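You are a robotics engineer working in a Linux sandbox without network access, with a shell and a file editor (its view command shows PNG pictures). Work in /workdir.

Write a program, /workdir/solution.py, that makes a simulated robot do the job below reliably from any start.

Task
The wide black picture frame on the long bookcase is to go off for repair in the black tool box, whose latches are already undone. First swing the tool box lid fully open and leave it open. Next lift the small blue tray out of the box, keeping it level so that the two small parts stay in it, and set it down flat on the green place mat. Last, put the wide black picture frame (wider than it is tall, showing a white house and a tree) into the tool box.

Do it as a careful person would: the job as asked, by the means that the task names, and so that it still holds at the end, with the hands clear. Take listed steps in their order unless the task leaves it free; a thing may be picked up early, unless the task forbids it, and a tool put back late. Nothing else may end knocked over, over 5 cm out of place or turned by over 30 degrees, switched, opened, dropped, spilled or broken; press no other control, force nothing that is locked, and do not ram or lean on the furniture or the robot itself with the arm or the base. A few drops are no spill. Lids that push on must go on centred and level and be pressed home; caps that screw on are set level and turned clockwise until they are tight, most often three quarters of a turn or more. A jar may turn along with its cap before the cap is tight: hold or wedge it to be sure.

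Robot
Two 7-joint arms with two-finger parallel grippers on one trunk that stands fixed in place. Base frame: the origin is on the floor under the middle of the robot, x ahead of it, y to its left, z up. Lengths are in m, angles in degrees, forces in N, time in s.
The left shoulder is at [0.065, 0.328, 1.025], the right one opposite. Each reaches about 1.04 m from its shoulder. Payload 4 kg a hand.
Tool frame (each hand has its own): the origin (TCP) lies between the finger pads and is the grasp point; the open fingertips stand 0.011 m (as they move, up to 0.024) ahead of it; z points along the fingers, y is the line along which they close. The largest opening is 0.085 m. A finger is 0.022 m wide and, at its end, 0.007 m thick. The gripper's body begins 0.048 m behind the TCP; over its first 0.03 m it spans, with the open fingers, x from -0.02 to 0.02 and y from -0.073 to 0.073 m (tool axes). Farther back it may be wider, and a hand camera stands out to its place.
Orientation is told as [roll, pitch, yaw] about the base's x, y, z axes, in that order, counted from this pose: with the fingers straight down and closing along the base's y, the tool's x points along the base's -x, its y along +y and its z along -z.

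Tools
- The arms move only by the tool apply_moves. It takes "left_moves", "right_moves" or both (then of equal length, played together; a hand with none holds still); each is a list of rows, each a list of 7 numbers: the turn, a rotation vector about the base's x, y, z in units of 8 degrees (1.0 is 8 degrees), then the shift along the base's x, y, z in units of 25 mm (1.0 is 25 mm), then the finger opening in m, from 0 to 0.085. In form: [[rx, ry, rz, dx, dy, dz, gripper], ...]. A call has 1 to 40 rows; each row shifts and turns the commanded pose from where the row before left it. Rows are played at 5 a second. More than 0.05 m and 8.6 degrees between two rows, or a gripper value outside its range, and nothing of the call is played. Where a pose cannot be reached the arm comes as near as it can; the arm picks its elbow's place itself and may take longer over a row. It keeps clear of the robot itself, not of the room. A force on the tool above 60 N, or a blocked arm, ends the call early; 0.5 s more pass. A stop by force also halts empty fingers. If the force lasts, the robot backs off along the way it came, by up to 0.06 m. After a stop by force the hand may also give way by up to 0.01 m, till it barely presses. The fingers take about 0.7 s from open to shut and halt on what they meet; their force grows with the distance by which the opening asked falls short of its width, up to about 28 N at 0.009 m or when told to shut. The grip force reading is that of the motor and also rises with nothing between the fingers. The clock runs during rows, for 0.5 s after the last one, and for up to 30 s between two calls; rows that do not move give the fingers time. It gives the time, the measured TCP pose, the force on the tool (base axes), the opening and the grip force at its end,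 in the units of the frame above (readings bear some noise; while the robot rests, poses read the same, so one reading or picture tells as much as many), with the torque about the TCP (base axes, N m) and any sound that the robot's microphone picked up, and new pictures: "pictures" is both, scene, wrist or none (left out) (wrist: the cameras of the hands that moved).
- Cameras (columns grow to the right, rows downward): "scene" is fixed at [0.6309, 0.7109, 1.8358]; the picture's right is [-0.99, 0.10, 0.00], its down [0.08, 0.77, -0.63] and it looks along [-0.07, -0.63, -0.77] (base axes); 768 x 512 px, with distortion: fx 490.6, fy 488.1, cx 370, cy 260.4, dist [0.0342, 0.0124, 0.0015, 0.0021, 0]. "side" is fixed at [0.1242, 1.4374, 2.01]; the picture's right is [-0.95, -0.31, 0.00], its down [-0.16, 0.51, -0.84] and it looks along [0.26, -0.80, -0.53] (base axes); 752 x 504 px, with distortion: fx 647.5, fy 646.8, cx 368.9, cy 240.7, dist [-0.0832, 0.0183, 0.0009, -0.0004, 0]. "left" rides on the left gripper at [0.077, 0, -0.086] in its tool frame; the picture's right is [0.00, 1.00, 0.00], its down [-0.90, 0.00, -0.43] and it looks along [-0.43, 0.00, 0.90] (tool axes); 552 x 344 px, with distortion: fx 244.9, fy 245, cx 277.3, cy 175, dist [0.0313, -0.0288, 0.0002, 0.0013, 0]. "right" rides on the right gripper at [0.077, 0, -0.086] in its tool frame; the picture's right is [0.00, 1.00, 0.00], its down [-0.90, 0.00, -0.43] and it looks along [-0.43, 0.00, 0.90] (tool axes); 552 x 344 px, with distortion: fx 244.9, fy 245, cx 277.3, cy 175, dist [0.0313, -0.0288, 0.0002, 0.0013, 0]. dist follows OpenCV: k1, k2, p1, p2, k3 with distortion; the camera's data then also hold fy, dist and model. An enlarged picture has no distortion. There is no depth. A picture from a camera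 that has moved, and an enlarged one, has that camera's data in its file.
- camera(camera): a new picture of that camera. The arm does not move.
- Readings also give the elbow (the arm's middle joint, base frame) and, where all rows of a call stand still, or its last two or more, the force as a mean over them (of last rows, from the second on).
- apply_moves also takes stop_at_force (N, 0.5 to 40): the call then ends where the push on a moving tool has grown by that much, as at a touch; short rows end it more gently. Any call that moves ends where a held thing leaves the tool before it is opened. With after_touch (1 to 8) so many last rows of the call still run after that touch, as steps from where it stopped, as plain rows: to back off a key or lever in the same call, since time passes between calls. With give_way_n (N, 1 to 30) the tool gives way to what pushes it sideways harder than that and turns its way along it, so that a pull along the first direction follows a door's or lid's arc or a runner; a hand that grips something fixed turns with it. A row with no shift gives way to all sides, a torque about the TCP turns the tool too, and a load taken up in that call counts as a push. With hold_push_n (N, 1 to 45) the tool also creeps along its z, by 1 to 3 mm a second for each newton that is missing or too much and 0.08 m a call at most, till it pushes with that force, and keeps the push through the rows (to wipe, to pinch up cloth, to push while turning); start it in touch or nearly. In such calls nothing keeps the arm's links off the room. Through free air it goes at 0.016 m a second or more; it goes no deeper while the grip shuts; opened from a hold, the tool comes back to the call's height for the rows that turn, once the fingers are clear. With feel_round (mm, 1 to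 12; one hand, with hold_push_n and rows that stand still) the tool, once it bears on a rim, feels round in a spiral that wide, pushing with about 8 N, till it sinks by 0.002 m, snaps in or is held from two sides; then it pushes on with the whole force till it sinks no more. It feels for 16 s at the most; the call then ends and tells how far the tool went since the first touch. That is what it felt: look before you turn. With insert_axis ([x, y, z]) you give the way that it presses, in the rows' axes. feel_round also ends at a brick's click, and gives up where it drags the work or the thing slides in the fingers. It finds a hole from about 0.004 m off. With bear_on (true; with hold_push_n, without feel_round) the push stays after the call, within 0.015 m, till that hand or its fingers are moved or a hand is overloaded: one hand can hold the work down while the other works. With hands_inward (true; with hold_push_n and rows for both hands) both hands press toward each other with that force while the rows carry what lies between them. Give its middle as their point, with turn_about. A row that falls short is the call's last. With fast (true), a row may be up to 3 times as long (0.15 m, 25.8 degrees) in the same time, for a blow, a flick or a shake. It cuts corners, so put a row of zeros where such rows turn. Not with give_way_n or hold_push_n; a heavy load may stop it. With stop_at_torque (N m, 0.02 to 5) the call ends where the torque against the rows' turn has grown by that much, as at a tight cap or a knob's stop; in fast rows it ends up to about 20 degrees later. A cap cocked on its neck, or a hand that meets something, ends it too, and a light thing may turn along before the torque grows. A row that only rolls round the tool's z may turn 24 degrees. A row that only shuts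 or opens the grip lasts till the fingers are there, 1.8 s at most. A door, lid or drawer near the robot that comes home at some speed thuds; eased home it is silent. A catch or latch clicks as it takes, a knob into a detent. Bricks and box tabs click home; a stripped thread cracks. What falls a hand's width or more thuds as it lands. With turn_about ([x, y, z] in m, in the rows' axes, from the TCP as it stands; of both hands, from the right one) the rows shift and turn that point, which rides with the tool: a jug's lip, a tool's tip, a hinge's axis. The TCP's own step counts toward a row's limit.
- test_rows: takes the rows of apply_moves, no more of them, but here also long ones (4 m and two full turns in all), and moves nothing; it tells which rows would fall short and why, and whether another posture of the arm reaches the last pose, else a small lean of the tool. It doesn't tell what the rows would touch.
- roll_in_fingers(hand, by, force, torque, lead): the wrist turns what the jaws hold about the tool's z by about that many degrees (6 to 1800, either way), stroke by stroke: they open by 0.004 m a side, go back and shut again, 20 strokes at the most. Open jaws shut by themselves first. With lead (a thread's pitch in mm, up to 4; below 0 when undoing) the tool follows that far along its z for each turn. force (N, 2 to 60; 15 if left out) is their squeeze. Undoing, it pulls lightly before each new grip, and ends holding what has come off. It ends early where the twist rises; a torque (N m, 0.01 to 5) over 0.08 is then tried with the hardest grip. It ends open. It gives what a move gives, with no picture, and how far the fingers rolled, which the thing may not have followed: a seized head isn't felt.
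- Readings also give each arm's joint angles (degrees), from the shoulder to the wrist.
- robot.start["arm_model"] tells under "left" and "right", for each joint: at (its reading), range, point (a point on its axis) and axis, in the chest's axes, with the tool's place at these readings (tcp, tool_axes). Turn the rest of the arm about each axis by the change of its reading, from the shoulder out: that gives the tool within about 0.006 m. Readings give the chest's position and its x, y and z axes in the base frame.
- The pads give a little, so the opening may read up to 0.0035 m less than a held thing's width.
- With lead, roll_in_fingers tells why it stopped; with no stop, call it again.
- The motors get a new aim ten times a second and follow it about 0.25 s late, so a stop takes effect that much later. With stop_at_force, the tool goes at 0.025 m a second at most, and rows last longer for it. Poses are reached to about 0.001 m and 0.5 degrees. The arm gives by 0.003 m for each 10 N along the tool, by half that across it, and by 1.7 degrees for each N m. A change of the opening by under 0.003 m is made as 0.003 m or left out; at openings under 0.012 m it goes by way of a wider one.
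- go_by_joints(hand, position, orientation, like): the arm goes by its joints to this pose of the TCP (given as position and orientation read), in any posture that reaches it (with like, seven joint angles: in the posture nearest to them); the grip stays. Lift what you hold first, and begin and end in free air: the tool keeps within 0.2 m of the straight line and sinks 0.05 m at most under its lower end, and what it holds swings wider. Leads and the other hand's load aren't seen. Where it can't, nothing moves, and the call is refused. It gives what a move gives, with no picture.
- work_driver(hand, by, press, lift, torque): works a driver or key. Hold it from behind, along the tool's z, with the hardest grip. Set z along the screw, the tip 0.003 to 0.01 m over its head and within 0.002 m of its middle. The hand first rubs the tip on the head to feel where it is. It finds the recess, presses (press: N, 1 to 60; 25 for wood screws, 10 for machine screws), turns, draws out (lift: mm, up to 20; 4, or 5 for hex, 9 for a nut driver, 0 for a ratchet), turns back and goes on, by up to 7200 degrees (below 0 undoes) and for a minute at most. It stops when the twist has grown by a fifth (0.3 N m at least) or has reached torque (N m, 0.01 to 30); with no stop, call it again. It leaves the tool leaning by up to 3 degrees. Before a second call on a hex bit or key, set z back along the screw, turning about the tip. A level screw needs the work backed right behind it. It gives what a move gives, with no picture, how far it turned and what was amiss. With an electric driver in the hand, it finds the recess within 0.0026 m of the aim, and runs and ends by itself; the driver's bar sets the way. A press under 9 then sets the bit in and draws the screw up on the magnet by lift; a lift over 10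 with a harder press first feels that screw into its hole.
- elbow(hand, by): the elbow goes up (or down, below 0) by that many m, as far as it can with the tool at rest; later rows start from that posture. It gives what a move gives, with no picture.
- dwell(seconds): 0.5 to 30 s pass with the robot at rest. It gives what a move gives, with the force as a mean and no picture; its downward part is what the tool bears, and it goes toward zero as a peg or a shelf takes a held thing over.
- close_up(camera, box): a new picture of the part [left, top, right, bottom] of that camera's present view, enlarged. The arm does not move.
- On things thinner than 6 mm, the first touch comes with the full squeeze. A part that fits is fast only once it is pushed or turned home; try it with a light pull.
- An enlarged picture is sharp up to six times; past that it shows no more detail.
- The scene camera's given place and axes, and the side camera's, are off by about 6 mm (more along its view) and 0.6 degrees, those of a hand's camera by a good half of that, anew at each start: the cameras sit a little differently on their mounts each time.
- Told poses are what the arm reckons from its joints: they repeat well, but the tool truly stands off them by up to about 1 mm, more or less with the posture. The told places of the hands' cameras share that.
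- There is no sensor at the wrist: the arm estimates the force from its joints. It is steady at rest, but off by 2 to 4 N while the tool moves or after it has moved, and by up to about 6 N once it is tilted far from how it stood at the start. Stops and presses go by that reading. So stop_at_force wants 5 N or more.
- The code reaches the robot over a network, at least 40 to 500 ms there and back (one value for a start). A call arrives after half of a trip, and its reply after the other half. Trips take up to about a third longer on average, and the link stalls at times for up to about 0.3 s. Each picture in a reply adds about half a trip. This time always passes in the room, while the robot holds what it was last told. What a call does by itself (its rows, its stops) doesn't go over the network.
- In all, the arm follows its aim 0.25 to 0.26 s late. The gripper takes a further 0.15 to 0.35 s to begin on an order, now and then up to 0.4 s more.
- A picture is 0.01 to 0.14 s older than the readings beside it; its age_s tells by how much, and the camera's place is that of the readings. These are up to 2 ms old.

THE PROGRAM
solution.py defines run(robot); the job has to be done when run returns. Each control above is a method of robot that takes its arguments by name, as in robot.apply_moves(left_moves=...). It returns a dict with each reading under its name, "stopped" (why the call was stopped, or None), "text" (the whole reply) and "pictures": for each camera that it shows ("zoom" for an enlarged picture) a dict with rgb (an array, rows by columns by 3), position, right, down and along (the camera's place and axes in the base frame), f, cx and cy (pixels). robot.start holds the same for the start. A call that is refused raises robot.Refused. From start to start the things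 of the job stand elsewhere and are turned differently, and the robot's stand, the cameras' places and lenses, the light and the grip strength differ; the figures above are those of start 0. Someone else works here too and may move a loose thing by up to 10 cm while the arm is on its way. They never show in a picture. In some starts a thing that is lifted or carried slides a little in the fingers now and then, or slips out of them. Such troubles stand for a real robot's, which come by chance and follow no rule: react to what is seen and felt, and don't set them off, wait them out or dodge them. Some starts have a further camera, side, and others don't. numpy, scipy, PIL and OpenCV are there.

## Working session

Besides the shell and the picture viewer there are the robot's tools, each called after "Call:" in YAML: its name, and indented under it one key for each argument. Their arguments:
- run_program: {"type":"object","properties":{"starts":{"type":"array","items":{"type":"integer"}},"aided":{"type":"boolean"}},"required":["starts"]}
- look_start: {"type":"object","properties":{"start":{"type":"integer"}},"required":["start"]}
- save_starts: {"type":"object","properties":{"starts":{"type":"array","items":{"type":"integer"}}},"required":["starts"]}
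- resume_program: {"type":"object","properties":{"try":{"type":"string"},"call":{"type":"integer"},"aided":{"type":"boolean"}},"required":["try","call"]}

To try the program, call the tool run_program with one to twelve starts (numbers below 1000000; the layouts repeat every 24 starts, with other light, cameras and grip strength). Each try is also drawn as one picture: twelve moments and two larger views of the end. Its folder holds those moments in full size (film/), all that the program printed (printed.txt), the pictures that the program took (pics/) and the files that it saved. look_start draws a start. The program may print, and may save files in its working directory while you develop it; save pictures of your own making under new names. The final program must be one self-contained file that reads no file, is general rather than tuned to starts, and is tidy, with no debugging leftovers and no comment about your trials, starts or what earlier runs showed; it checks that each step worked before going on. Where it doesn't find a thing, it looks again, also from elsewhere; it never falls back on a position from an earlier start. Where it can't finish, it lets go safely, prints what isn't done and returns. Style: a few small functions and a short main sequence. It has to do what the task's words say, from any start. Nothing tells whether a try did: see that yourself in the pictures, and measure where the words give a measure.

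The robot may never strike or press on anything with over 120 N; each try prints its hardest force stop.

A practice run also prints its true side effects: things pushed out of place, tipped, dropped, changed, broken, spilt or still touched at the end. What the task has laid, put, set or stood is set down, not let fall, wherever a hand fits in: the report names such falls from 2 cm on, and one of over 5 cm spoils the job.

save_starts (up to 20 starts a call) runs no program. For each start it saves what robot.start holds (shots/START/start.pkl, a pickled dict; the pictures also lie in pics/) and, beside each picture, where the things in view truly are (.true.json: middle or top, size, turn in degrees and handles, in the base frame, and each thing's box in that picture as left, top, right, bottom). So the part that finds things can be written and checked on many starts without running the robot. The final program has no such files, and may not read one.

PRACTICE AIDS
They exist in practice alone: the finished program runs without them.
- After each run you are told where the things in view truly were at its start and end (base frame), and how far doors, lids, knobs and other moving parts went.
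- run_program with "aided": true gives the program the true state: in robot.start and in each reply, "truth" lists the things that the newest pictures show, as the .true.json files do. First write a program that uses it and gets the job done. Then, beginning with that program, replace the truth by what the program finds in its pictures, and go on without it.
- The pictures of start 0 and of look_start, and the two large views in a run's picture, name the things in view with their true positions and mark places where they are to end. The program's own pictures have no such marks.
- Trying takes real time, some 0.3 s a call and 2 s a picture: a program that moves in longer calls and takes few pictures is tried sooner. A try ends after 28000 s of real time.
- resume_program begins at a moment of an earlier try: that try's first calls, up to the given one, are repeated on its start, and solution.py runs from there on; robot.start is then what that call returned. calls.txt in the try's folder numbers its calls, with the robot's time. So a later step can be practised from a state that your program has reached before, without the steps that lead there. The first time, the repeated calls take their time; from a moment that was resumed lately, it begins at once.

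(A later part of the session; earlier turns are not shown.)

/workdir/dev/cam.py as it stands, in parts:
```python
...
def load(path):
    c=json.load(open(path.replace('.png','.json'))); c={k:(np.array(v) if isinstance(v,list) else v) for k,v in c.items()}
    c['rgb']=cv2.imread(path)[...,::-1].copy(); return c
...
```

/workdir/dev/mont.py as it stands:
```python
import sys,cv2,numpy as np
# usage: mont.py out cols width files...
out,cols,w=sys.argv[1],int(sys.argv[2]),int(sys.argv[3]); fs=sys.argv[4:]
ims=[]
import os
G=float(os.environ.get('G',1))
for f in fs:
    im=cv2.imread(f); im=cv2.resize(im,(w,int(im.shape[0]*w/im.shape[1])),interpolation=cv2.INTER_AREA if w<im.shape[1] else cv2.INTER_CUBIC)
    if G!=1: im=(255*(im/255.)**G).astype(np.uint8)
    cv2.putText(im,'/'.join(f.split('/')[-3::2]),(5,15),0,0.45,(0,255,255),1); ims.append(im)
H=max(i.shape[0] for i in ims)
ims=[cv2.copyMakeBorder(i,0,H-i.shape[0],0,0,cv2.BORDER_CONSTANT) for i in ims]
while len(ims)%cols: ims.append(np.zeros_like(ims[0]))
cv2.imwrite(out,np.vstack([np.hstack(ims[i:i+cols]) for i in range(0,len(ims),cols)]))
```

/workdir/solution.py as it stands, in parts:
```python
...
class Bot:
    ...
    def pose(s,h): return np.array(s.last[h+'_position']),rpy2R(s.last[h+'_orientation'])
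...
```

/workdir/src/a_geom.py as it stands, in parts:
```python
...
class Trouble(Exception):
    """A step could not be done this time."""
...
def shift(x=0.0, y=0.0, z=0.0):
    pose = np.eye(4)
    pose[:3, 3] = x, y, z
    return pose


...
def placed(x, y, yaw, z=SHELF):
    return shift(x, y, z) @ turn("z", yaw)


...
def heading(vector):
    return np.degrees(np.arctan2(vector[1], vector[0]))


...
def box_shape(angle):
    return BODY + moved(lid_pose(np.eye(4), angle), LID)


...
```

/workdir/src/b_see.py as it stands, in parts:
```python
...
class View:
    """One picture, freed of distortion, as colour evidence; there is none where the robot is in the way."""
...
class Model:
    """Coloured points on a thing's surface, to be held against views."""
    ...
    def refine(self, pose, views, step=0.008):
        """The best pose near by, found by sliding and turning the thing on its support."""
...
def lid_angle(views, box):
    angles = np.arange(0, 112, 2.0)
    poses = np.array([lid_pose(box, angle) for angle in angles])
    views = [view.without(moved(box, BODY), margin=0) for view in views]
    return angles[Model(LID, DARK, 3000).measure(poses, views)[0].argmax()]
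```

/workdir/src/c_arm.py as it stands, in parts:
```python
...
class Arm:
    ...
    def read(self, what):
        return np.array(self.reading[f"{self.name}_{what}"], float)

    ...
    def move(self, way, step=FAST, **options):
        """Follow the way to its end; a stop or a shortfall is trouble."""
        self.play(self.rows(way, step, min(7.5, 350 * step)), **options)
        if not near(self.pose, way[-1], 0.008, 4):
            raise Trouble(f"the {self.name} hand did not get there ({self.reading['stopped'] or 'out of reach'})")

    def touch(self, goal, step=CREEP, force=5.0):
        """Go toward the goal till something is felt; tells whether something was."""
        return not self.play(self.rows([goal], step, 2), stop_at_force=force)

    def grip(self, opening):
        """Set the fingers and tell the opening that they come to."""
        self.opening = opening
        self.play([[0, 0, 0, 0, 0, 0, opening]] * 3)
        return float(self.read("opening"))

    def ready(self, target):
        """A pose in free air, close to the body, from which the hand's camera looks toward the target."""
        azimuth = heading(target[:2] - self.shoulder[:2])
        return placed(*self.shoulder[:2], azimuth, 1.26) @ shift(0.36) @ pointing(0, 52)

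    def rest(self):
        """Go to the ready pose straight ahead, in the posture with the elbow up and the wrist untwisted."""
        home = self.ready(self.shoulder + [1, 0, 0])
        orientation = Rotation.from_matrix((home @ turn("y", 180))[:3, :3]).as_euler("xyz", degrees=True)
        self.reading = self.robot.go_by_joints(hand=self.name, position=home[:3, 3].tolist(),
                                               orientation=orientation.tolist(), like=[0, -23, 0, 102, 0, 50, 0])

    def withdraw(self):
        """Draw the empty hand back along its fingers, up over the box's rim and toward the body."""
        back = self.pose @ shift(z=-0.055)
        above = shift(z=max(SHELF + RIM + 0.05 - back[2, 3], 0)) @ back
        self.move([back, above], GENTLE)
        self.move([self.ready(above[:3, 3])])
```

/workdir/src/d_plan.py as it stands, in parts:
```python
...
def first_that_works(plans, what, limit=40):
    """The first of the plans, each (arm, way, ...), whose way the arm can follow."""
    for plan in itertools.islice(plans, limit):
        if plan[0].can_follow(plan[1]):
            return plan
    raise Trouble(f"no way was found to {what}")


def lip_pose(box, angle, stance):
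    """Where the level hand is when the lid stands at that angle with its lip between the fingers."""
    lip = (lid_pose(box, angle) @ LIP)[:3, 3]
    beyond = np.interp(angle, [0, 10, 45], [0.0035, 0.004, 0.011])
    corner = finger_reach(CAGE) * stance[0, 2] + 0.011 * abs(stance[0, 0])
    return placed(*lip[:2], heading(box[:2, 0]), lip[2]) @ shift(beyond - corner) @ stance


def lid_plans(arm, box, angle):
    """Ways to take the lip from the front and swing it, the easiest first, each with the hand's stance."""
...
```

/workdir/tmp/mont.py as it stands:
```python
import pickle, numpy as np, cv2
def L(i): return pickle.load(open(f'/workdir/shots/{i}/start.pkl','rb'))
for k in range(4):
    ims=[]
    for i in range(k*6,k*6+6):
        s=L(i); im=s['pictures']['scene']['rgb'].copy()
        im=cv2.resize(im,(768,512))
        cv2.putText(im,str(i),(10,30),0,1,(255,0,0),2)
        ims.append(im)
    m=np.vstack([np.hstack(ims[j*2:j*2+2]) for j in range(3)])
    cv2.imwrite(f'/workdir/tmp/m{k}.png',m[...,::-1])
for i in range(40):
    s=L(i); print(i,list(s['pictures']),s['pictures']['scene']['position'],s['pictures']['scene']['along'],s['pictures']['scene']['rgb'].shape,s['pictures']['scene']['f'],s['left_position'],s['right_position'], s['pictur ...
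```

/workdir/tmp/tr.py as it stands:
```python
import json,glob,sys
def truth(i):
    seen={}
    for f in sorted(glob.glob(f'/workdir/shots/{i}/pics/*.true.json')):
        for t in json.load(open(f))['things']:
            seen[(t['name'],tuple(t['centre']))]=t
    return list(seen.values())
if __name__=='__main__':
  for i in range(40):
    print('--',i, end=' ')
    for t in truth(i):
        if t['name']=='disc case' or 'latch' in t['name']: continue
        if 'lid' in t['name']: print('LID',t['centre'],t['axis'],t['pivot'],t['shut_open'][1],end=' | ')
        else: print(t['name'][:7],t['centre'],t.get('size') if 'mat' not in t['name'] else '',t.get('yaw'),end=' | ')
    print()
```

View /workdir/start0/pics/000_scene.png

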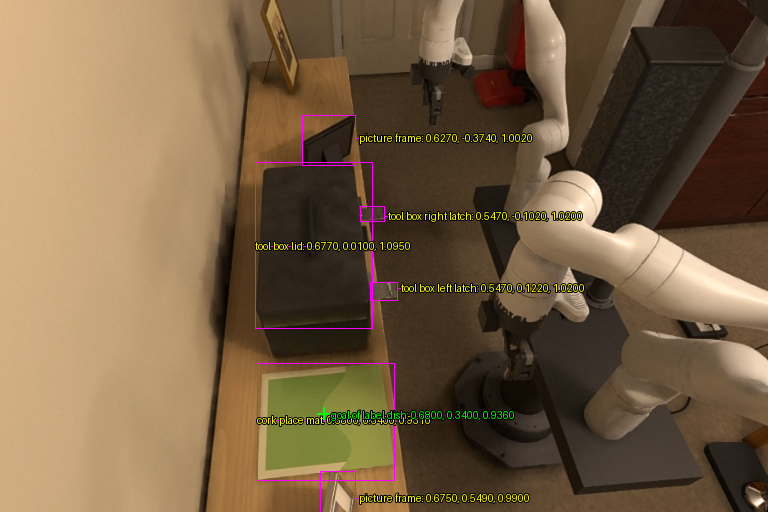

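```bash
cd /workdir && cat solution.py; ls runs/007_start24 runs/007_start24/pics; tail -5 runs/007_start24/printed.txt; python3 -c "
import pickle
s=pickle.load(open('shots/0/start.pkl','rb'))
for k,v in s.items():
    if k=='pictures':
        for c,p in v.items(): print(c,{a:(b if a!='rgb' else b.shape) for a,b in p.items()})
    else: print(k,str(v)[:600])
"
```

```text
import numpy as np, pickle
from scipy.spatial.transform import Rotation as Rot
R0=np.diag([-1.,1.,-1.])
def rpy2R(o): return Rot.from_euler('xyz',o,degrees=True).as_matrix()@R0
def R2rpy(R): return Rot.from_matrix(R@R0).as_euler('xyz',degrees=True)
class Bot:
    def __init__(s,robot):
        s.r=robot; s.last=robot.start; s.grip={'left':0.085,'right':0.085}; s.n=0; s.log=[]
    def pose(s,h): return np.array(s.last[h+'_position']),rpy2R(s.last[h+'_orientation'])
    def rows(s,h,way,step=0.04,turn=7.5,grip=None):
        p,R=s.pose(h); out=[]
        g=s.grip[h] if grip is None else grip
        for q,Q in way:
            q=np.array(q,float); w=Rot.from_matrix(Q@R.T).as_rotvec(degrees=True); d=q-p
            n=max(1,int(np.ceil(max(np.linalg.norm(d)/step,np.linalg.norm(w)/turn))))
            out+=[list(w/n/8)+list(d/n/0.025)+[g]]*n
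            p,R=q,Q
        return [[float(x) for x in r] for r in out]
    def go(s,h,way,step=0.04,turn=7.5,grip=None,pictures='none',**k):
        rows=s.rows(h,way,step,turn,grip)
        if grip is not None: s.grip[h]=grip
        while rows:
            s.last=s.r.apply_moves(**{h+'_moves':rows[:40]},pictures=pictures if len(rows)<=40 else 'none',**k); rows=rows[40:]
            if s.last['stopped']: break
        s.show(h,way[-1][0]); s.log.append(s.last)
        return s.last
    def show(s,h,t=None):
        l=s.last
        print(h,'t',l['time'],'tgt',np.round(t,4) if t is not None else None,l[h+'_position'],l[h+'_orientation'],'F',l[h+'_contact_force'],'T',l[h+'_wrist_torque'],'op',l[h+'_opening'],'q',l[h+'_joint angles'],'stop',l['stopped'])
    def keep(s,r): s.log.append(r); return r
    def save(s): pickle.dump(s.log,open('log.pkl','wb'))
def nat(az,pitch,roll=0):
    return Rot.from_euler('z',az,degrees=True).as_matrix()@Rot.from_euler('y',-pitch,degrees=True).as_matrix()@np.diag([1.,-1,-1])@Rot.from_euler('z',roll,degrees=True).as_matrix()
def run(robot):
    b=Bot(robot)
    for h in ['left','right']:
        m=robot.start['arm_model'][h]; p,R=b.pose(h)
        ax=np.array(m['axis'][6]); q7=m['at'][6]
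        way=[(p+[0,0,0.02*k],Rot.from_rotvec(-ax*q7*k/3,degrees=True).as_matrix()@R) for k in (1,2,3)]
        b.go(h,way)
    b.go('left',[([0.42,0.33,1.25],nat(0,45))])
    b.go('right',[([0.42,-0.33,1.25],nat(0,45))])
    for h in ['left','right']:
        try:
            b.last=robot.go_by_joints(hand=h,position=b.last[h+'_position'],orientation=b.last[h+'_orientation'],like=[0,0,0,90,0,45,0]); b.show(h)
        except robot.Refused as e: print('refused',e)
    for p,R in [([0.60,-0.36,1.16],nat(0,35)),([0.52,-0.50,1.02],nat(37,70)),([0.50,-0.26,1.06],nat(-45,65)),([0.70,-0.52,1.16],nat(-10,35,-100))]:
        b.go('right',[(b.pose('right')[0]*[1,1,0]+[0,0,1.17],b.pose('right')[1]),(np.array(p)*[1,1,0]+[0,0,1.17],R),(p,R)],pictures='wrist')
        b.keep(robot.close_up(camera='right',box=[120,50,432,245]))
    t=robot.test_rows(right_moves=b.rows('right',[([0.6,-0.35,1.25],nat(0,45))],step=1,turn=170))
    print({k:v for k,v in t.items() if k!='truth'})
    t=robot.test_rows(right_moves=b.rows('right',[([0.6,-0.35,1.25],nat(0,45)),([0.99,-0.35,1.25],nat(0,25))],step=1,turn=170))
    print({k:v for k,v in t.items() if k!='truth'})
    b.save()
runs/007_start24:
calls.txt
film
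film.png
log.pkl
pics
printed.txt
solution.py

runs/007_start24/pics:
000_left.json
000_left.png
000_right.json
000_right.png
000_scene.json
000_scene.png
000_side.json
000_side.png
010_right.json
010_right.png
011_zoom.json
011_zoom.png
012_right.json
012_right.png
014_zoom.json
014_zoom.png
015_right.json
015_right.png
017_zoom.json
017_zoom.png
018_right.json
018_right.png
019_zoom.json
019_zoom.png
right t 37.3 tgt [ 0.52 -0.5   1.02] [0.5187, -0.4988, 1.0193] [0.1, 70.1, -142.6] F [-7.6, 0.5, 1.2] T [-0.12, -0.01, -0.77] op 0.0851 q [-62.9, 33.3, -8.6, 110.9, -72.6, 72.1, 141.5] stop None
right t 43.2 tgt [ 0.5  -0.26  1.06] [0.5001, -0.2607, 1.0604] [-0.7, 64.9, 133.9] F [-4.3, -0.9, 2.9] T [0.3, 0.28, 0.48] op 0.0851 q [-86.7, -38.9, -106.6, 114.8, -138.4, -39.7, 73.3] stop None
right t 47.8 tgt [ 0.7  -0.52  1.16] [0.6022, -0.393, 1.17] [48.4, 33.5, -136.1] F [-4.9, 1.1, 2.3] T [0.03, 0.19, -0.01] op 0.0851 q [-132.3, -2.4, -131.3, 107.7, -137.0, -21.8, 175.3] stop None
{'stopped': None, 'text': 'right hand would fall short: row 1 (row 1: joint 7 at its end (1 is at the shoulder); short by 0.088 m and 39.0 degrees; another posture of the arm reaches the last pose)', 'right hand would fall short': 'row 1 (row 1: joint 7 at its end (1 is at the shoulder); short by 0.088 m and 39.0 degrees; another posture of the arm reaches the last pose)', 'pictures': {}}
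{'stopped': None, 'text': 'right hand would fall short: row 1, 2 (row 1: joint 7 at its end (1 is at the shoulder); short by 0.088 m and 39.0 degrees; no clear posture reaches the last pose from here)', 'right hand would fall short': 'row 1, 2 (row 1: joint 7 at its end (1 is at the shoulder); short by 0.088 m and 39.0 degrees; no clear posture reaches the last pose from here)', 'pictures': {}}
stopped None
text time: 0.0
left_position: [0.3741, 0.3349, 1.1295]
left_orientation: [-0.1, -0.1, 0.0]
left_contact_force: [0.0, 0.0, 0.0]
left_wrist_torque: [0.0, 0.0, 0.0]
left_opening: 0.0852
left_gripper_force: 0.1
left_joint angles: [110.5, -34.9, 65.4, 92.8, 32.0, 101.3, 137.4]
left_elbow: [0.1509, 0.5479, 1.3729]
right_position: [0.3734, -0.3351, 1.1298]
right_orientation: [-0.2, -0.1, 0.2]
right_contact_force: [0.0, 0.0, 0.0]
right_wrist_torque: [0.0, 0.0, 0.0]
right_opening: 0.0852
right_gripper_force: 0.0
right_joint angles: [-70.5, 25.0, -101.8, 89.8, 24.8, 95.1, 150.0]
right_elbow: [0.1048, -0.4969
time 0.0
left_position [0.3741, 0.3349, 1.1295]
left_orientation [-0.1, -0.1, 0.0]
left_contact_force [0.0, 0.0, 0.0]
left_wrist_torque [0.0, 0.0, 0.0]
left_opening 0.0852
left_gripper_force 0.1
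left_joint angles [110.5, -34.9, 65.4, 92.8, 32.0, 101.3, 137.4]
left_elbow [0.1509, 0.5479, 1.3729]
right_position [0.3734, -0.3351, 1.1298]
right_orientation [-0.2, -0.1, 0.2]
right_contact_force [0.0, 0.0, 0.0]
right_wrist_torque [0.0, 0.0, 0.0]
right_opening 0.0852
right_gripper_force 0.0
right_joint angles [-70.5, 25.0, -101.8, 89.8, 24.8, 95.1, 150.0]
right_elbow [0.1048, -0.4969, 1.409]
chest position [-0.0001, -0.0001, 1.0248]
chest axes [[1.0, 0.0, 0.0], [0.0, 1.0, 0.0], [0.0, 0.0, 1.0]]
scene {'position': array([0.6309, 0.7109, 1.8358]), 'right': array([-0.9946,  0.1038,  0.    ]), 'down': array([ 0.0802,  0.7686, -0.6347]), 'along': array([-0.0659, -0.6313, -0.7728]), 'f': 490.6, 'cx': 370.0, 'cy': 260.4, 'fy': 488.1, 'dist': array([0.0342, 0.0124, 0.0015, 0.0021, 0.    ]), 'model': 'radial', 'age_s': 0.082, 'rgb': (512, 768, 3)}
right {'position': array([ 0.2974, -0.3353,  1.2162]), 'right': array([-0.0028,  1.    , -0.0031]), 'down': array([0.9016, 0.0039, 0.4326]), 'along': array([ 0.4326, -0.0015, -0.9016]), 'f': 244.9, 'cx': 277.3, 'cy': 175.0, 'fy': 245.0, 'dist': array([ 0.0313, -0.0288,  0.0002,  0.0013,  0.    ]), 'model': 'radial', 'age_s': 0.083, 'rgb': (344, 552, 3)}
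left {'position': array([0.2982, 0.3343, 1.2157]), 'right': array([ 6.0e-04,  1.0e+00, -2.2e-03]), 'down': array([9.017e-01, 4.000e-04, 4.323e-01]), 'along': array([ 0.4323, -0.0022, -0.9017]), 'f': 244.9, 'cx': 277.3, 'cy': 175.0, 'fy': 245.0, 'dist': array([ 0.0313, -0.0288,  0.0002,  0.0013,  0.    ]), 'model': 'radial', 'age_s': 0.09, 'rgb': (344, 552, 3)}
side {'position': array([0.1242, 1.4374, 2.01  ]), 'right': array([-0.9514, -0.3081,  0.    ]), 'down': array([-0.1648,  0.5089, -0.8449]), 'along': array([ 0.2603, -0.8038, -0.5349]), 'f': 647.5, 'cx': 368.9, 'cy': 240.7, 'fy': 646.8, 'dist': array([-0.0832,  0.0183,  0.0009, -0.0004,  0.    ]), 'model': 'radial', 'age_s': 0.08, 'rgb': (504, 752, 3)}
arm_model {'left': {'at': [110.51, -34.94, 65.38, 92.76, 32.04, 101.31, 137.38], 'range': [[-175.0, 175.0], [-126.0, 126.0], [-175.0, 175.0], [2.0, 145.0], [-175.0, 175.0], [-117.0, 117.0], [-175.0, 175.0]], 'point': [[0.06, 0.33, -0.1284], [0.065, 0.3281, 0.0], [0.1132, 0.4387, 0.1725], [0.1513, 0.5481, 0.3482], [0.2975, 0.4063, 0.393], [0.3738, 0.3359, 0.4141], [0.3739, 0.3353, 0.2466]], 'axis': [[0.0, 0.0, -1.0], [0.9366, -0.3504, 0.0], [0.2007, 0.5364, 0.8197], [0.6513, 0.552, -0.5207], [0.7213, -0.6635, 0.1989], [0.6771, 0.7359, -0.0008], [0.0016, -0.0026, -1.0]], 'slides': [False, False, False, Fa
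```

```bash
cd /workdir && cat > src/e_steps.py <<'EOF'


# ---------------------------------------------------------------- the job

class Cell:
    """The robot's arms and cameras, and where the box was last seen."""

    def __init__(self, robot):
        self.robot = robot
        self.arms = [Arm(robot, name) for name in HANDS]
        self.fixed = [name for name in robot.start["pictures"] if name not in HANDS]
        self.box = None

    def look(self, *cameras):
        balls = np.vstack([arm.balls() for arm in self.arms])
        return [View(self.robot.camera(camera=name)["pictures"][name], balls)
                for name in cameras or [*self.fixed, *HANDS]]

    def nearest(self, pose):
        return min(self.arms, key=lambda arm: np.linalg.norm(arm.shoulder - pose[:3, 3]))


def get_ready(cell):
    for arm in cell.arms:
        arm.move([shift(z=0.09) @ arm.pose])
        arm.rest()


def find_box(cell):
    box, match = locate_box(cell.look())
    arm = cell.nearest(box)
    arm.move([arm.ready(box[:3, 3])])
    cell.box = Model(box_shape(0), DARK, 6000).refine(box, cell.look(*HANDS))


def open_lid(cell):
    arm = cell.nearest(cell.box)
    arm.grip(CAGE)
    _, way, stance = first_that_works(lid_plans(arm, cell.box, 0), "open the lid")
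    arm.move(way[:1])
    cell.look(arm.name)
    arm.move([way[1] @ shift(z=-0.015)], GENTLE)
    if not arm.touch(way[1] @ shift(z=0.025), 0.0015):
        raise Trouble("the box's front was not felt")
    ahead = (arm.pose - way[1])[:3, 3] @ cell.box[:3, 0]
    print("ahead", ahead)
    cell.box = cell.box @ shift(ahead - 0.002)
    arm.move([lip_pose(cell.box, 0, stance)], CREEP)
    for a in (0, 20, 40):
        arm.move([lip_pose(cell.box, angle, stance) for angle in np.arange(a + 2.5, a + 21, 2.5)], GENTLE)
        cell.look(arm.name, "scene")
    print("grip", arm.grip(0.0))
    for a in (60, 80):
        arm.move([lip_pose(cell.box, angle, stance) for angle in np.arange(a + 2, a + 21, 2)], GENTLE)
        cell.look(arm.name, "scene")
    arm.grip(0.045)
    cell.look(arm.name, "scene")
    arm.withdraw()
    arm.grip(0.085)
    print("lid", lid_angle(cell.look(), cell.box))


def run(robot):
    cell = Cell(robot)
    get_ready(cell)
    find_box(cell)
    open_lid(cell)
EOF
cat > dev/debug.py <<'EOF'


# ================================================================ development only
import pickle, time, traceback
np.set_printoptions(suppress=True, precision=1, linewidth=220)
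TRUE = {}
LOG = []


def _true(things):
    for t in things or []:
        if t['name'] == 'tool box lid':
            a = heading(t['axis']) - 90
            TRUE['box'] = placed(t['pivot'][0], t['pivot'][1], a) @ shift(-0.106); TRUE['lid'] = t['now']
        if t['name'] == 'cork place mat': TRUE['mat'] = placed(*t['centre'][:2], t['yaw'] + 90)
        if t['name'] == 'label dish': TRUE['tray'] = placed(*t['centre'][:2], t['yaw'] + 90, t['foot_top_z'][0])
        if t['name'] == 'picture frame' and abs(t['size'][0] - 0.172) < .002:
            TRUE['frame'] = placed(*t['centre'][:2], t['yaw'], t['foot_top_z'][0])


def _err(name, a, sym=360):
    s = '%s at %s yaw %.1f' % (name, (a[:3, 3] * 1000).round(), heading(a[:2, 0]))
    if name in TRUE:
        b = TRUE[name]; d = heading(a[:2, 0]) - heading(b[:2, 0])
        s += ' ERR %s' % np.r_[(a[:3, 3] - b[:3, 3]) * 1000, (d + sym / 2) % sym - sym / 2]
    return s


class _Spy:
    def __init__(s, robot):
        s._r = robot; s.start = robot.start; s.Refused = robot.Refused; s.n = 0
        _true(robot.start.get('truth')); LOG.append(('start', {}, robot.start))

    def __getattr__(s, name):
        f = getattr(s._r, name)

        def call(**k):
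            s.n += 1
            try:
                r = f(**k)
            except s._r.Refused as e:
                print('  #%d %s REFUSED %s' % (s.n, name, e)); raise
            _true(r.get('truth')); LOG.append((name, k, r))
            if name == 'test_rows':
                if any('short' in key for key in r): print('  #%d test %s' % (s.n, r['text'][:150]))
            elif name in ('camera', 'close_up'):
                if 'truth' in r: print('  #%d %s lid %s box %s' % (s.n, k['camera'], TRUE.get('lid'), (TRUE['box'][:2, 3] * 1000) if 'box' in TRUE else None))
            else:
                h = k.get('hand') or ('left' if 'left_moves' in k else 'right')
                extra = {a: b for a, b in k.items() if 'moves' not in a and a not in ('hand', 'position', 'orientation', 'like')}
                print('  #%d %s t%.0f n%d p%s o%s F%s op%.1f q%s %s %s %s' % (
                    s.n, h[0], r['time'], len(k.get(h + '_moves', [])), np.array(r[h + '_position']) * 1000, np.array(r[h + '_orientation']).round().astype(int),
                    np.array(r[h + '_contact_force']), r[h + '_opening'] * 1000, np.array(r[h + '_joint angles']).round().astype(int),
                    extra or '', r['stopped'] or '', [(a, b) for a, b in r.items() if 'sound' in a or 'heard' in a] or ''))
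            return r
        return call


def _watch(fn, name, sym):
    def call(*a, **k):
        t = time.process_time(); r = fn(*a, **k)
        print(' *', _err(name, r[0], sym), 'match %.2f' % r[1], '%.1fs' % (time.process_time() - t)); return r
    return call


locate_box = _watch(locate_box, 'box', 360)
locate_mat = _watch(locate_mat, 'mat', 180)
locate_tray = _watch(locate_tray, 'tray', 180)
locate_frame = _watch(locate_frame, 'frame', 360)
Cell.__setattr__ = lambda s, k, v: (object.__setattr__(s, k, v), k == 'box' and v is not None and print(' * cell', _err('box', v)))[0]
_run = run


def run(robot):
    try:
        _run(_Spy(robot))
    except Exception:
        print(traceback.format_exc())
    finally:
        pickle.dump(LOG, open('log.pkl', 'wb'))
    print('\n' * 30 + 'end')
EOF
cat > dev/build.sh <<'EOF'
#!/bin/bash
cd /workdir
if [ "$1" = final ]; then cat src/[a-e]_*.py > solution.py; else cat src/[a-e]_*.py dev/debug.py > solution.py; fi
python3 -m py_compile solution.py && wc -l solution.py; rm -rf __pycache__
EOF
chmod +x dev/build.sh; dev/build.sh
```

```text
772 solution.py
```

Call:
run_program:
  starts: [0]
  aided: true

```text
start 0: the program ran to its end; ended at 48 s after 29 calls; force stops 0; side effects: gig box lid is still touched; picture: runs/008_start0/film.png
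truly, at the start (base frame, m): tool box lid middle [0.677, 0.01, 1.095], turned to -0.0 degrees (shut 0.0, open 100.0); cork place mat middle [0.68, 0.34, 0.931], turned -90.0 degrees; picture frame middle [0.627, -0.374, 1.002], turned 37.0 degrees; tool box left latch middle [0.547, 0.122, 1.02], turned to 90.0 degrees (shut 0.0, open 90.0); tool box right latch middle [0.547, -0.102, 1.02], turned to 90.0 degrees (shut 0.0, open 90.0); picture frame middle [0.675, 0.549, 0.99], turned -104.0 degrees; disc case middle [0.627, 0.327, 0.812], turned -90.0 degrees; disc case middle [0.63, 0.351, 0.812], turned -90.0 degrees; disc case middle [0.628, 0.291, 0.812], turned -90.0 degrees; disc case middle [0.635, 0.339, 0.812], turned -90.0 degrees; disc case middle [0.633, 0.303, 0.812], turned -90.0 degrees; disc case middle [0.635, 0.315, 0.812], turned -90.0 degrees; disc case middle [0.632, 0.267, 0.812], turned -90.0 degrees; disc case middle [0.636, 0.279, 0.812], turned -90.0 degrees; disc case middle [0.629, 0.255, 0.812], turned -90.0 degrees; disc case middle [0.631, 0.243, 0.812], turned -90.0 degrees
truly, at the end (base frame, m): tool box lid middle [0.822, 0.012, 1.167], turned to 81.5 degrees (shut 0.0, open 100.0); label dish middle [0.691, 0.011, 0.944], turned -90.0 degrees; cork place mat middle [0.68, 0.34, 0.931], turned -90.0 degrees; picture frame middle [0.627, -0.374, 1.002], turned 37.0 degrees; gig box top [0.691, 0.011, 0.934], turned -90.0 degrees; tool box middle [0.689, 0.011, 0.994], turned -90.0 degrees; tool box right latch middle [0.559, -0.102, 1.02], turned to 90.0 degrees (shut 0.0, open 90.0); tool box left latch middle [0.558, 0.122, 1.02], turned to 90.0 degrees (shut 0.0, open 90.0); fader cap middle [0.691, -0.009, 0.944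], turned -90.0 degrees; fader cap middle [0.691, 0.031, 0.944], turned -90.0 degrees
truly, parts that move: tool box lid turns from 0 (shut) to 100 (open) degrees: -0 at the start, -0 to 81.5 on the way, 81.5 at the end; tool box left latch turns from 0 (shut) to 90 (open) degrees: 90 at the start, 90 to 90 on the way, 90 at the end; tool box right latch turns from 0 (shut) to 90 (open) degrees: 90 at the start, 90 to 90 on the way, 90 at the end
13  48  13]   
  #10 left lid -0.0 box [680.  10.]
  #11 right lid -0.0 box [680.  10.]
 * cell box at [673.   9. 930.] yaw 1.0 ERR [-7.5 -1.5  0.   1. ]
  #12 l t25 n3 p[ 382.   157.1 1260.5] o[  0  52 152] F[3.8 0.9 1.2] op27.6 q[ 13 -27  -6 107 -13  48  13]   
  #14 l t30 n13 p[ 503.6    4.3 1061.6] o[-90   0  91] F[3.6 2.3 0.1] op27.6 q[ 63  38  -6 123 111  87 -70]   
  #15 left lid -0.0 box [680.  10.]
  #16 l t32 n3 p[ 530.5    7.3 1062.2] o[-90   0  91] F[ 2.7 -0.3  0.8] op27.6 q[ 60  38  -5 122 115  84 -70]   
  #17 l t36 n26 p[ 551.7    7.1 1061.9] o[-90   0  91] F[4.  0.5 1.6] op27.6 q[ 58  39  -4 120 117  83 -70] {'stop_at_force': 5.0} stopped in row 17 (left hand): the force on the tool changed by as much as was asked; the commanded pose now lies on the row's line, as far along as the tool got 
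ahead 0.007360004268306683
 * cell box at [678.   9. 930.] yaw 1.0 ERR [-2.1 -1.4  0.   1. ]
  #18 l t36 n1 p[ 550.1    5.9 1061.8] o[-90   0  91] F[3.9 0.9 1.4] op27.6 q[ 58  38  -4 120 117  82 -69]   
  #19 l t38 n8 p[ 566.6    5.9 1135.3] o[-90   0  91] F[-0.6  1.   0.3] op27.9 q[ 56  29  -4 116 116  75 -58]   
  #20 left lid 17.9 box [684.    9.9]
  #21 scene lid 17.9 box [684.    9.9]
  #22 l t41 n8 p[ 611.7    7.8 1200.1] o[-90   0  91] F[-0.8  1.7  1.5] op28.5 q[ 51  24  -3 107 116  66 -47]   
  #23 left lid 39.1 box [691.  11.]
  #24 scene lid 39.1 box [691.  11.]
  #25 l t43 n8 p[ 673.2    8.8 1239.8] o[-90   0  91] F[1.  1.  2.9] op30.0 q[ 46  25  -2  96 116  56 -39]   
  #26 left lid 59.5 box [691.  11.]
  #27 scene lid 59.5 box [691.  11.]
  #28 l t45 n3 p[ 669.7    8.7 1251.4] o[-91   0  91] F[-2.   0.4 10.7] op0.0 q[ 46  25  -2  97 116  56 -40]   
grip 0.0
  #29 l t48 n10 p[ 742.7    9.  1274.7] o[-91   0  91] F[-0.3 -2.  21.1] op0.0 q[ 41  29   0  83 114  47 -32]   
Traceback (most recent call last):
  File "solution.py", line 767, in run
    _run(_Spy(robot))
    ~~~~^^^^^^^^^^^^^
  File "solution.py", line 691, in run
    open_lid(cell)
    ~~~~~~~~^^^^^^
  File "solution.py", line 678, in open_lid
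    arm.move([lip_pose(cell.box, angle, stance) for angle in np.arange(a + 2, a + 21, 2)], GENTLE)
    ~~~~~~~~^^^^^^^^^^^^^^^^^^^^^^^^^^^^^^^^^^^^^^^^^^^^^^^^^^^^^^^^^^^^^^^^^^^^^^^^^^^^^^^^^^^^^^
  File "solution.py", line 422, in move
    raise Trouble(f"the {self.name} hand did not get there ({self.reading['stopped'] or 'out of reach'})")
<run_path>.Trouble: the left hand did not get there (out of reach)































end
```

```bash
cd /workdir && head -14 runs/008_start0/printed.txt; ls runs/008_start0/pics/*.png; G=0.6 python3 dev/mont.py tmp/h1.png 2 760 runs/008_start0/pics/0{15,20,23,26}_left.png runs/008_start0/pics/0{21,27}_scene.png
```

```text
  #1 l t1 n3 p[ 374.1  335.  1219.7] o[0 0 0] F[-0.4 -0.3 -0.3] op85.2 q[114 -30  66  75  30 115 142]   
  #2 l t9 n0 p[ 424.7  327.8 1259.7] o[   0   52 -180] F[2.6 2.3 1.9] op85.2 q[ -4 -27  -2 108  -4  47   3]   
  #3 r t10 n3 p[ 373.1 -335.2 1220.5] o[0 0 0] F[0.1 2.2 2.3] op85.2 q[ -64   22 -100   72   24  111  153]   
  #4 r t18 n0 p[ 414.9 -331.1 1260.4] o[  0  52 180] F[ 0.  -1.3  1.3] op85.2 q[ -1 -28   0 108  -1  48   2]   
  #5 scene lid -0.0 box [680.  10.]
  #6 side lid -0.0 box [680.  10.]
  #7 left lid -0.0 box [680.  10.]
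  #8 right lid -0.0 box [680.  10.]
 * box at [677.  -3. 930.] yaw 0.5 ERR [ -3.  -13.5   0.    0.5] match 0.88 1.5s
  #9 l t22 n5 p[ 382.   157.  1260.7] o[  0  52 152] F[3.7 0.4 1.2] op85.2 q[ 13 -27  -6 107 -13  48  13]   
  #10 left lid -0.0 box [680.  10.]
  #11 right lid -0.0 box [680.  10.]
 * cell box at [673.   9. 930.] yaw 1.0 ERR [-7.5 -1.5  0.   1. ]
  #12 l t25 n3 p[ 382.   157.1 1260.5] o[  0  52 152] F[3.8 0.9 1.2] op27.6 q[ 13 -27  -6 107 -13  48  13]   
runs/008_start0/pics/000_left.png
runs/008_start0/pics/000_right.png
runs/008_start0/pics/000_scene.png
runs/008_start0/pics/000_side.png
runs/008_start0/pics/007_scene.png
runs/008_start0/pics/008_side.png
runs/008_start0/pics/009_left.png
runs/008_start0/pics/010_right.png
runs/008_start0/pics/012_left.png
runs/008_start0/pics/013_right.png
runs/008_start0/pics/019_left.png
runs/008_start0/pics/025_left.png
runs/008_start0/pics/026_scene.png
runs/008_start0/pics/028_left.png
runs/008_start0/pics/029_scene.png
runs/008_start0/pics/031_left.png
runs/008_start0/pics/032_scene.png[ WARN:0@0.013] global loadsave.cpp:275 findDecoder imread_('runs/008_start0/pics/015_left.png'): can't open/read file: check file path/integrity
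Traceback (most recent call last):
  File "/workdir/dev/mont.py", line 8, in <module>
    im=cv2.imread(f); im=cv2.resize(im,(w,int(im.shape[0]*w/im.shape[1])),interpolation=cv2.INTER_AREA if w<im.shape[1] else cv2.INTER_CUBIC)
                                              ^^^^^^^^
AttributeError: 'NoneType' object has no attribute 'shape'
```

```bash
cd /workdir && G=0.6 python3 dev/mont.py tmp/h1.png 2 760 runs/008_start0/pics/0{19,25,28,31}_left.png runs/008_start0/pics/0{26,32}_scene.png
```

```text
(no output)
```

View /workdir/tmp/h1.png

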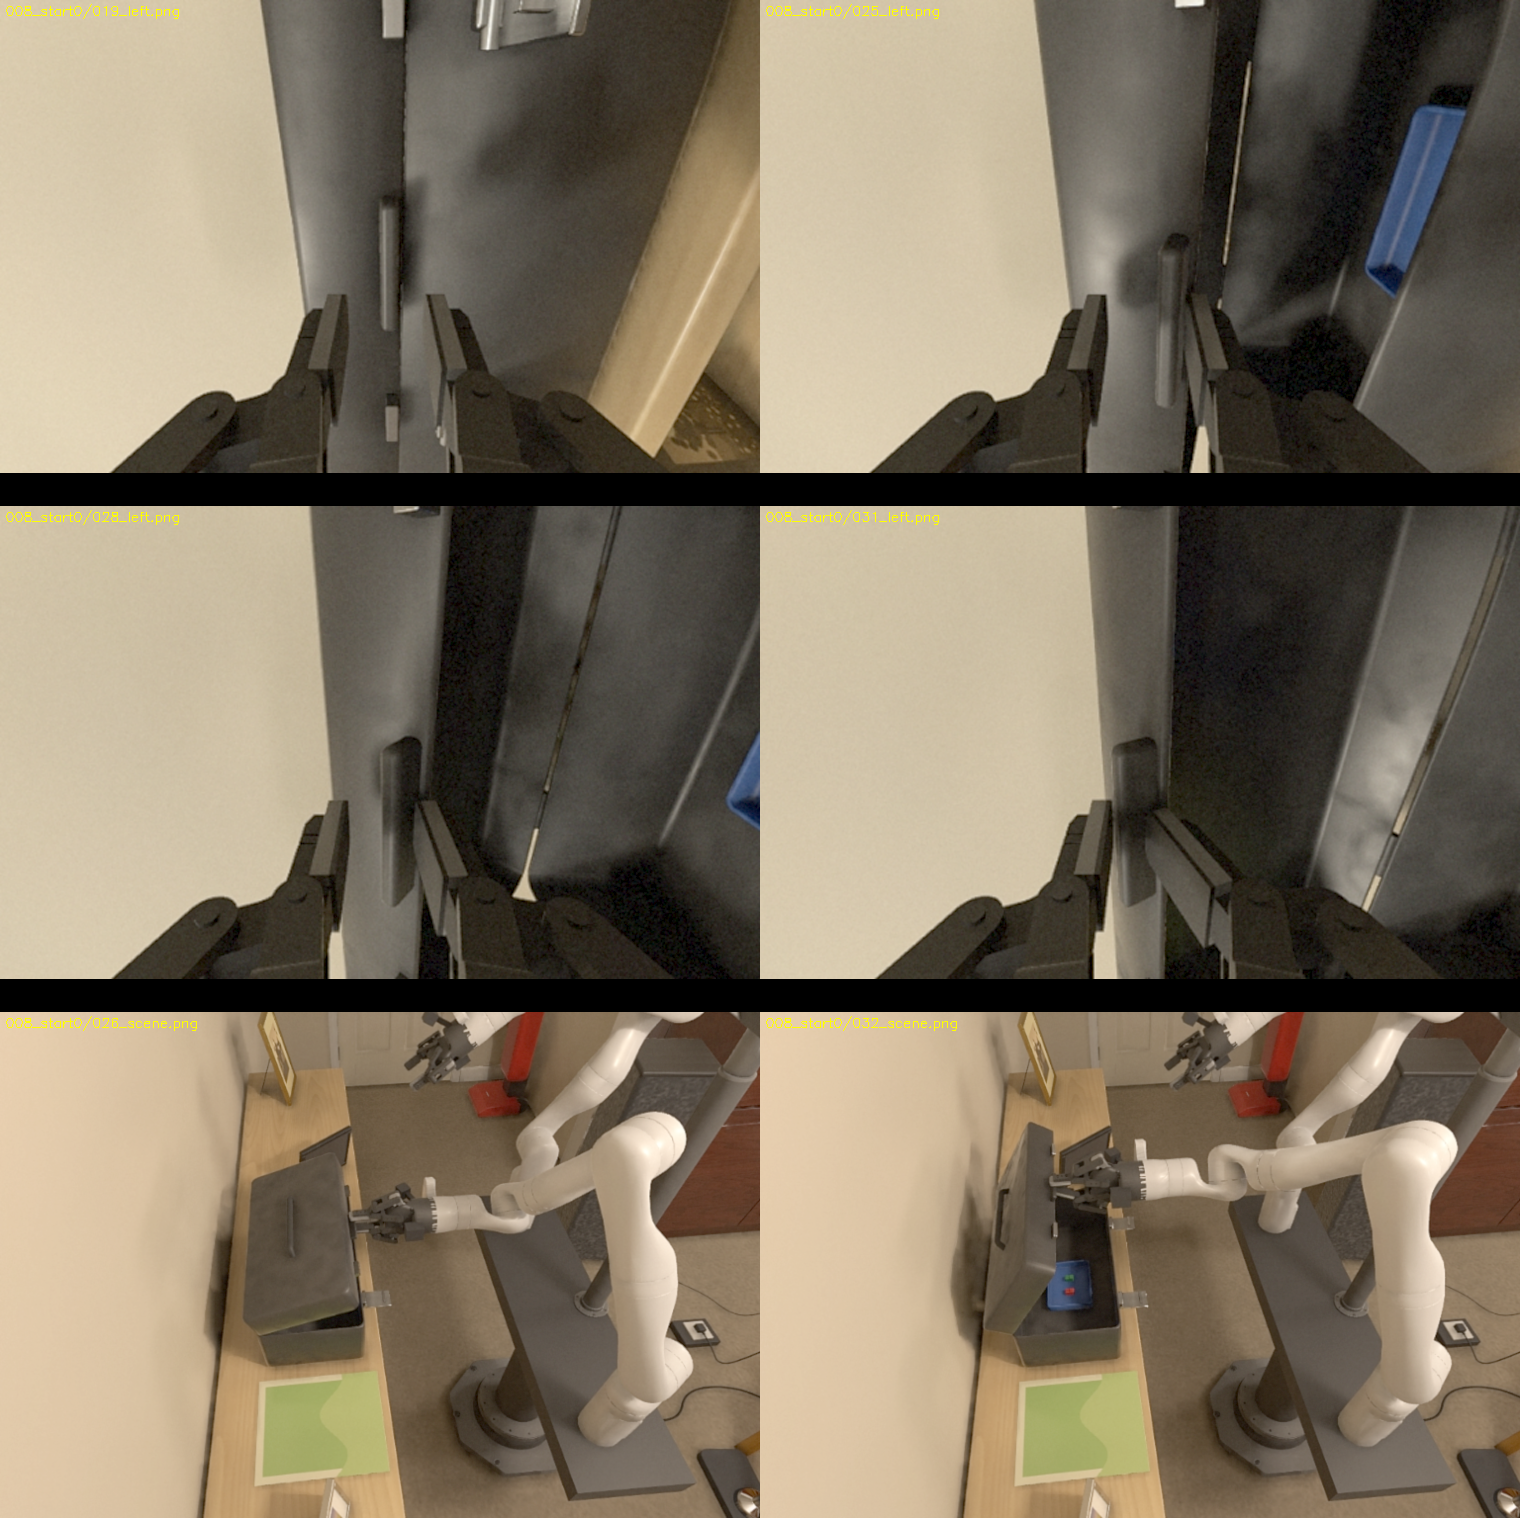

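```bash
cd /workdir && python3 -c "
import sys; sys.path.insert(0,'tmp')
from tr import truth
for t in truth(0):
    if 'disc' not in t['name']: print(t)
import pickle,json,numpy as np
L=pickle.load(open('runs/008_start0/log.pkl','rb'))
for t in L[26][2]['truth']:
    if 'disc' not in t['name']: print(t)
sys.path.insert(0,'dev')
import cam
print(open('dev/cam.py').read())
"; python3 - <<'EOF'
import cv2,numpy as np
im=cv2.imread('/workdir/runs/008_start0/pics/019_left.png')[120:320,200:380]
im=(255*(im/255.)**0.55).astype(np.uint8)
a=cv2.resize(im,None,fx=4,fy=4,interpolation=cv2.INTER_CUBIC)
im=cv2.imread('/workdir/runs/008_start0/pics/031_left.png')[140:340,200:380]
im=(255*(im/255.)**0.55).astype(np.uint8)
b=cv2.resize(im,None,fx=4,fy=4,interpolation=cv2.INTER_CUBIC)
cv2.imwrite('/workdir/tmp/h2.png',np.hstack([a,b]))
EOF
```

```text
{'name': 'tool box lid', 'centre': [0.677, 0.01, 1.095], 'handles': [[0.568, 0.01, 1.06]], 'moves': 'turns', 'axis': [0.0, 1.0, 0.0], 'pivot': [0.786, 0.01, 1.053], 'now': -0.0, 'shut_open': [0.0, 100.0], 'box': [272, 182, 391, 281]}
{'name': 'cork place mat', 'centre': [0.68, 0.34, 0.931], 'size': [0.2, 0.24, 0.003], 'yaw': -90.0, 'tilt': 0, 'foot_top_z': [0.93, 0.933], 'box': [229, 310, 350, 381]}
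{'name': 'picture frame', 'centre': [0.627, -0.374, 1.002], 'size': [0.172, 0.063, 0.144], 'yaw': 37.0, 'tilt': 0, 'foot_top_z': [0.93, 1.074], 'box': [367, 173, 407, 216]}
{'name': 'tool box left latch', 'centre': [0.547, 0.122, 1.02], 'handles': [[0.52, 0.122, 1.019]], 'moves': 'turns', 'axis': [0.0, -1.0, 0.0], 'pivot': [0.569, 0.122, 1.025], 'now': 90.0, 'shut_open': [0.0, 90.0], 'box': [357, 268, 383, 283]}
{'name': 'tool box right latch', 'centre': [0.547, -0.102, 1.02], 'handles': [[0.52, -0.102, 1.019]], 'moves': 'turns', 'axis': [0.0, -1.0, 0.0], 'pivot': [0.569, -0.102, 1.025], 'now': 90.0, 'shut_open': [0.0, 90.0], 'box': [382, 226, 400, 239]}
{'name': 'picture frame', 'centre': [0.675, 0.549, 0.99], 'size': [0.151, 0.052, 0.119], 'yaw': -104.0, 'tilt': 0, 'foot_top_z': [0.93, 1.049], 'box': [223, 344, 286, 429]}
{'name': 'tool box lid', 'centre': [0.778, 0.011, 1.168], 'handles': [[0.692, 0.011, 1.245]], 'moves': 'turns', 'axis': [0.0, 1.0, 0.0], 'pivot': [0.797, 0.011, 1.053], 'now': 59.5, 'shut_open': [0.0, 100.0]}
{'name': 'label dish', 'centre': [0.691, 0.011, 0.944], 'size': [0.13, 0.1, 0.02], 'yaw': -90.0, 'tilt': 0, 'foot_top_z': [0.934, 0.954]}
{'name': 'cork place mat', 'centre': [0.68, 0.34, 0.931], 'size': [0.2, 0.24, 0.003], 'yaw': -90.0, 'tilt': 0, 'foot_top_z': [0.93, 0.933]}
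{'name': 'picture frame', 'centre': [0.627, -0.374, 1.002], 'size': [0.172, 0.063, 0.144], 'yaw': 37.0, 'tilt': 0, 'foot_top_z': [0.93, 1.074]}
{'name': 'tool box', 'centre': [0.689, 0.011, 0.994], 'size': [0.4, 0.224, 0.128], 'yaw': -90.0, 'tilt': 0, 'foot_top_z': [0.93, 1.057]}
{'name': 'tool box right latch', 'centre': [0.559, -0.102, 1.02], 'handles': [[0.532, -0.102, 1.019]], 'moves': 'turns', 'axis': [0.0, -1.0, 0.0], 'pivot': [0.581, -0.101, 1.025], 'now': 90.0, 'shut_open': [0.0, 90.0]}
{'name': 'tool box left latch', 'centre': [0.558, 0.122, 1.02], 'handles': [[0.531, 0.122, 1.019]], 'moves': 'turns', 'axis': [0.0, -1.0, 0.0], 'pivot': [0.58, 0.123, 1.025], 'now': 90.0, 'shut_open': [0.0, 90.0]}
import numpy as np, cv2, json
def load(path):
    c=json.load(open(path.replace('.png','.json'))); c={k:(np.array(v) if isinstance(v,list) else v) for k,v in c.items()}
    c['rgb']=cv2.imread(path)[...,::-1].copy(); return c
def KD(c): return np.array([[c['f'],0,c['cx']],[0,c.get('fy',c['f']),c['cy']],[0,0,1.]]),np.array(c.get('dist',np.zeros(5)),float)
def AX(c): return np.array([c['right'],c['down'],c['along']])
def proj(c,P):
    K,D=KD(c); q=(np.atleast_2d(P)-c['position'])@AX(c).T
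    return cv2.projectPoints(q,np.zeros(3),np.zeros(3),K,D)[0][:,0]
def ray(c,uv):
    K,D=KD(c); n=cv2.undistortPoints(np.array(uv,float).reshape(-1,1,2),K,D)[:,0]
    d=np.c_[n,np.ones(len(n))]@AX(c); return d/np.linalg.norm(d,axis=1)[:,None]
def tri(obs):
    A=np.zeros((3,3));b=np.zeros(3)
    for c,uv in obs:
        d=ray(c,uv)[0]; M=np.eye(3)-np.outer(d,d); A+=M; b+=M@c['position']
    X=np.linalg.solve(A,b); return X.round(4),[round(float(np.linalg.norm(proj(c,X)[0]-uv)),1) for c,uv in obs]
def onplane(c,uv,ax,val):
    d=ray(c,uv); t=(val-c['position'][ax])/d[:,ax]; return (c['position']+d*t[:,None]).round(4)
```

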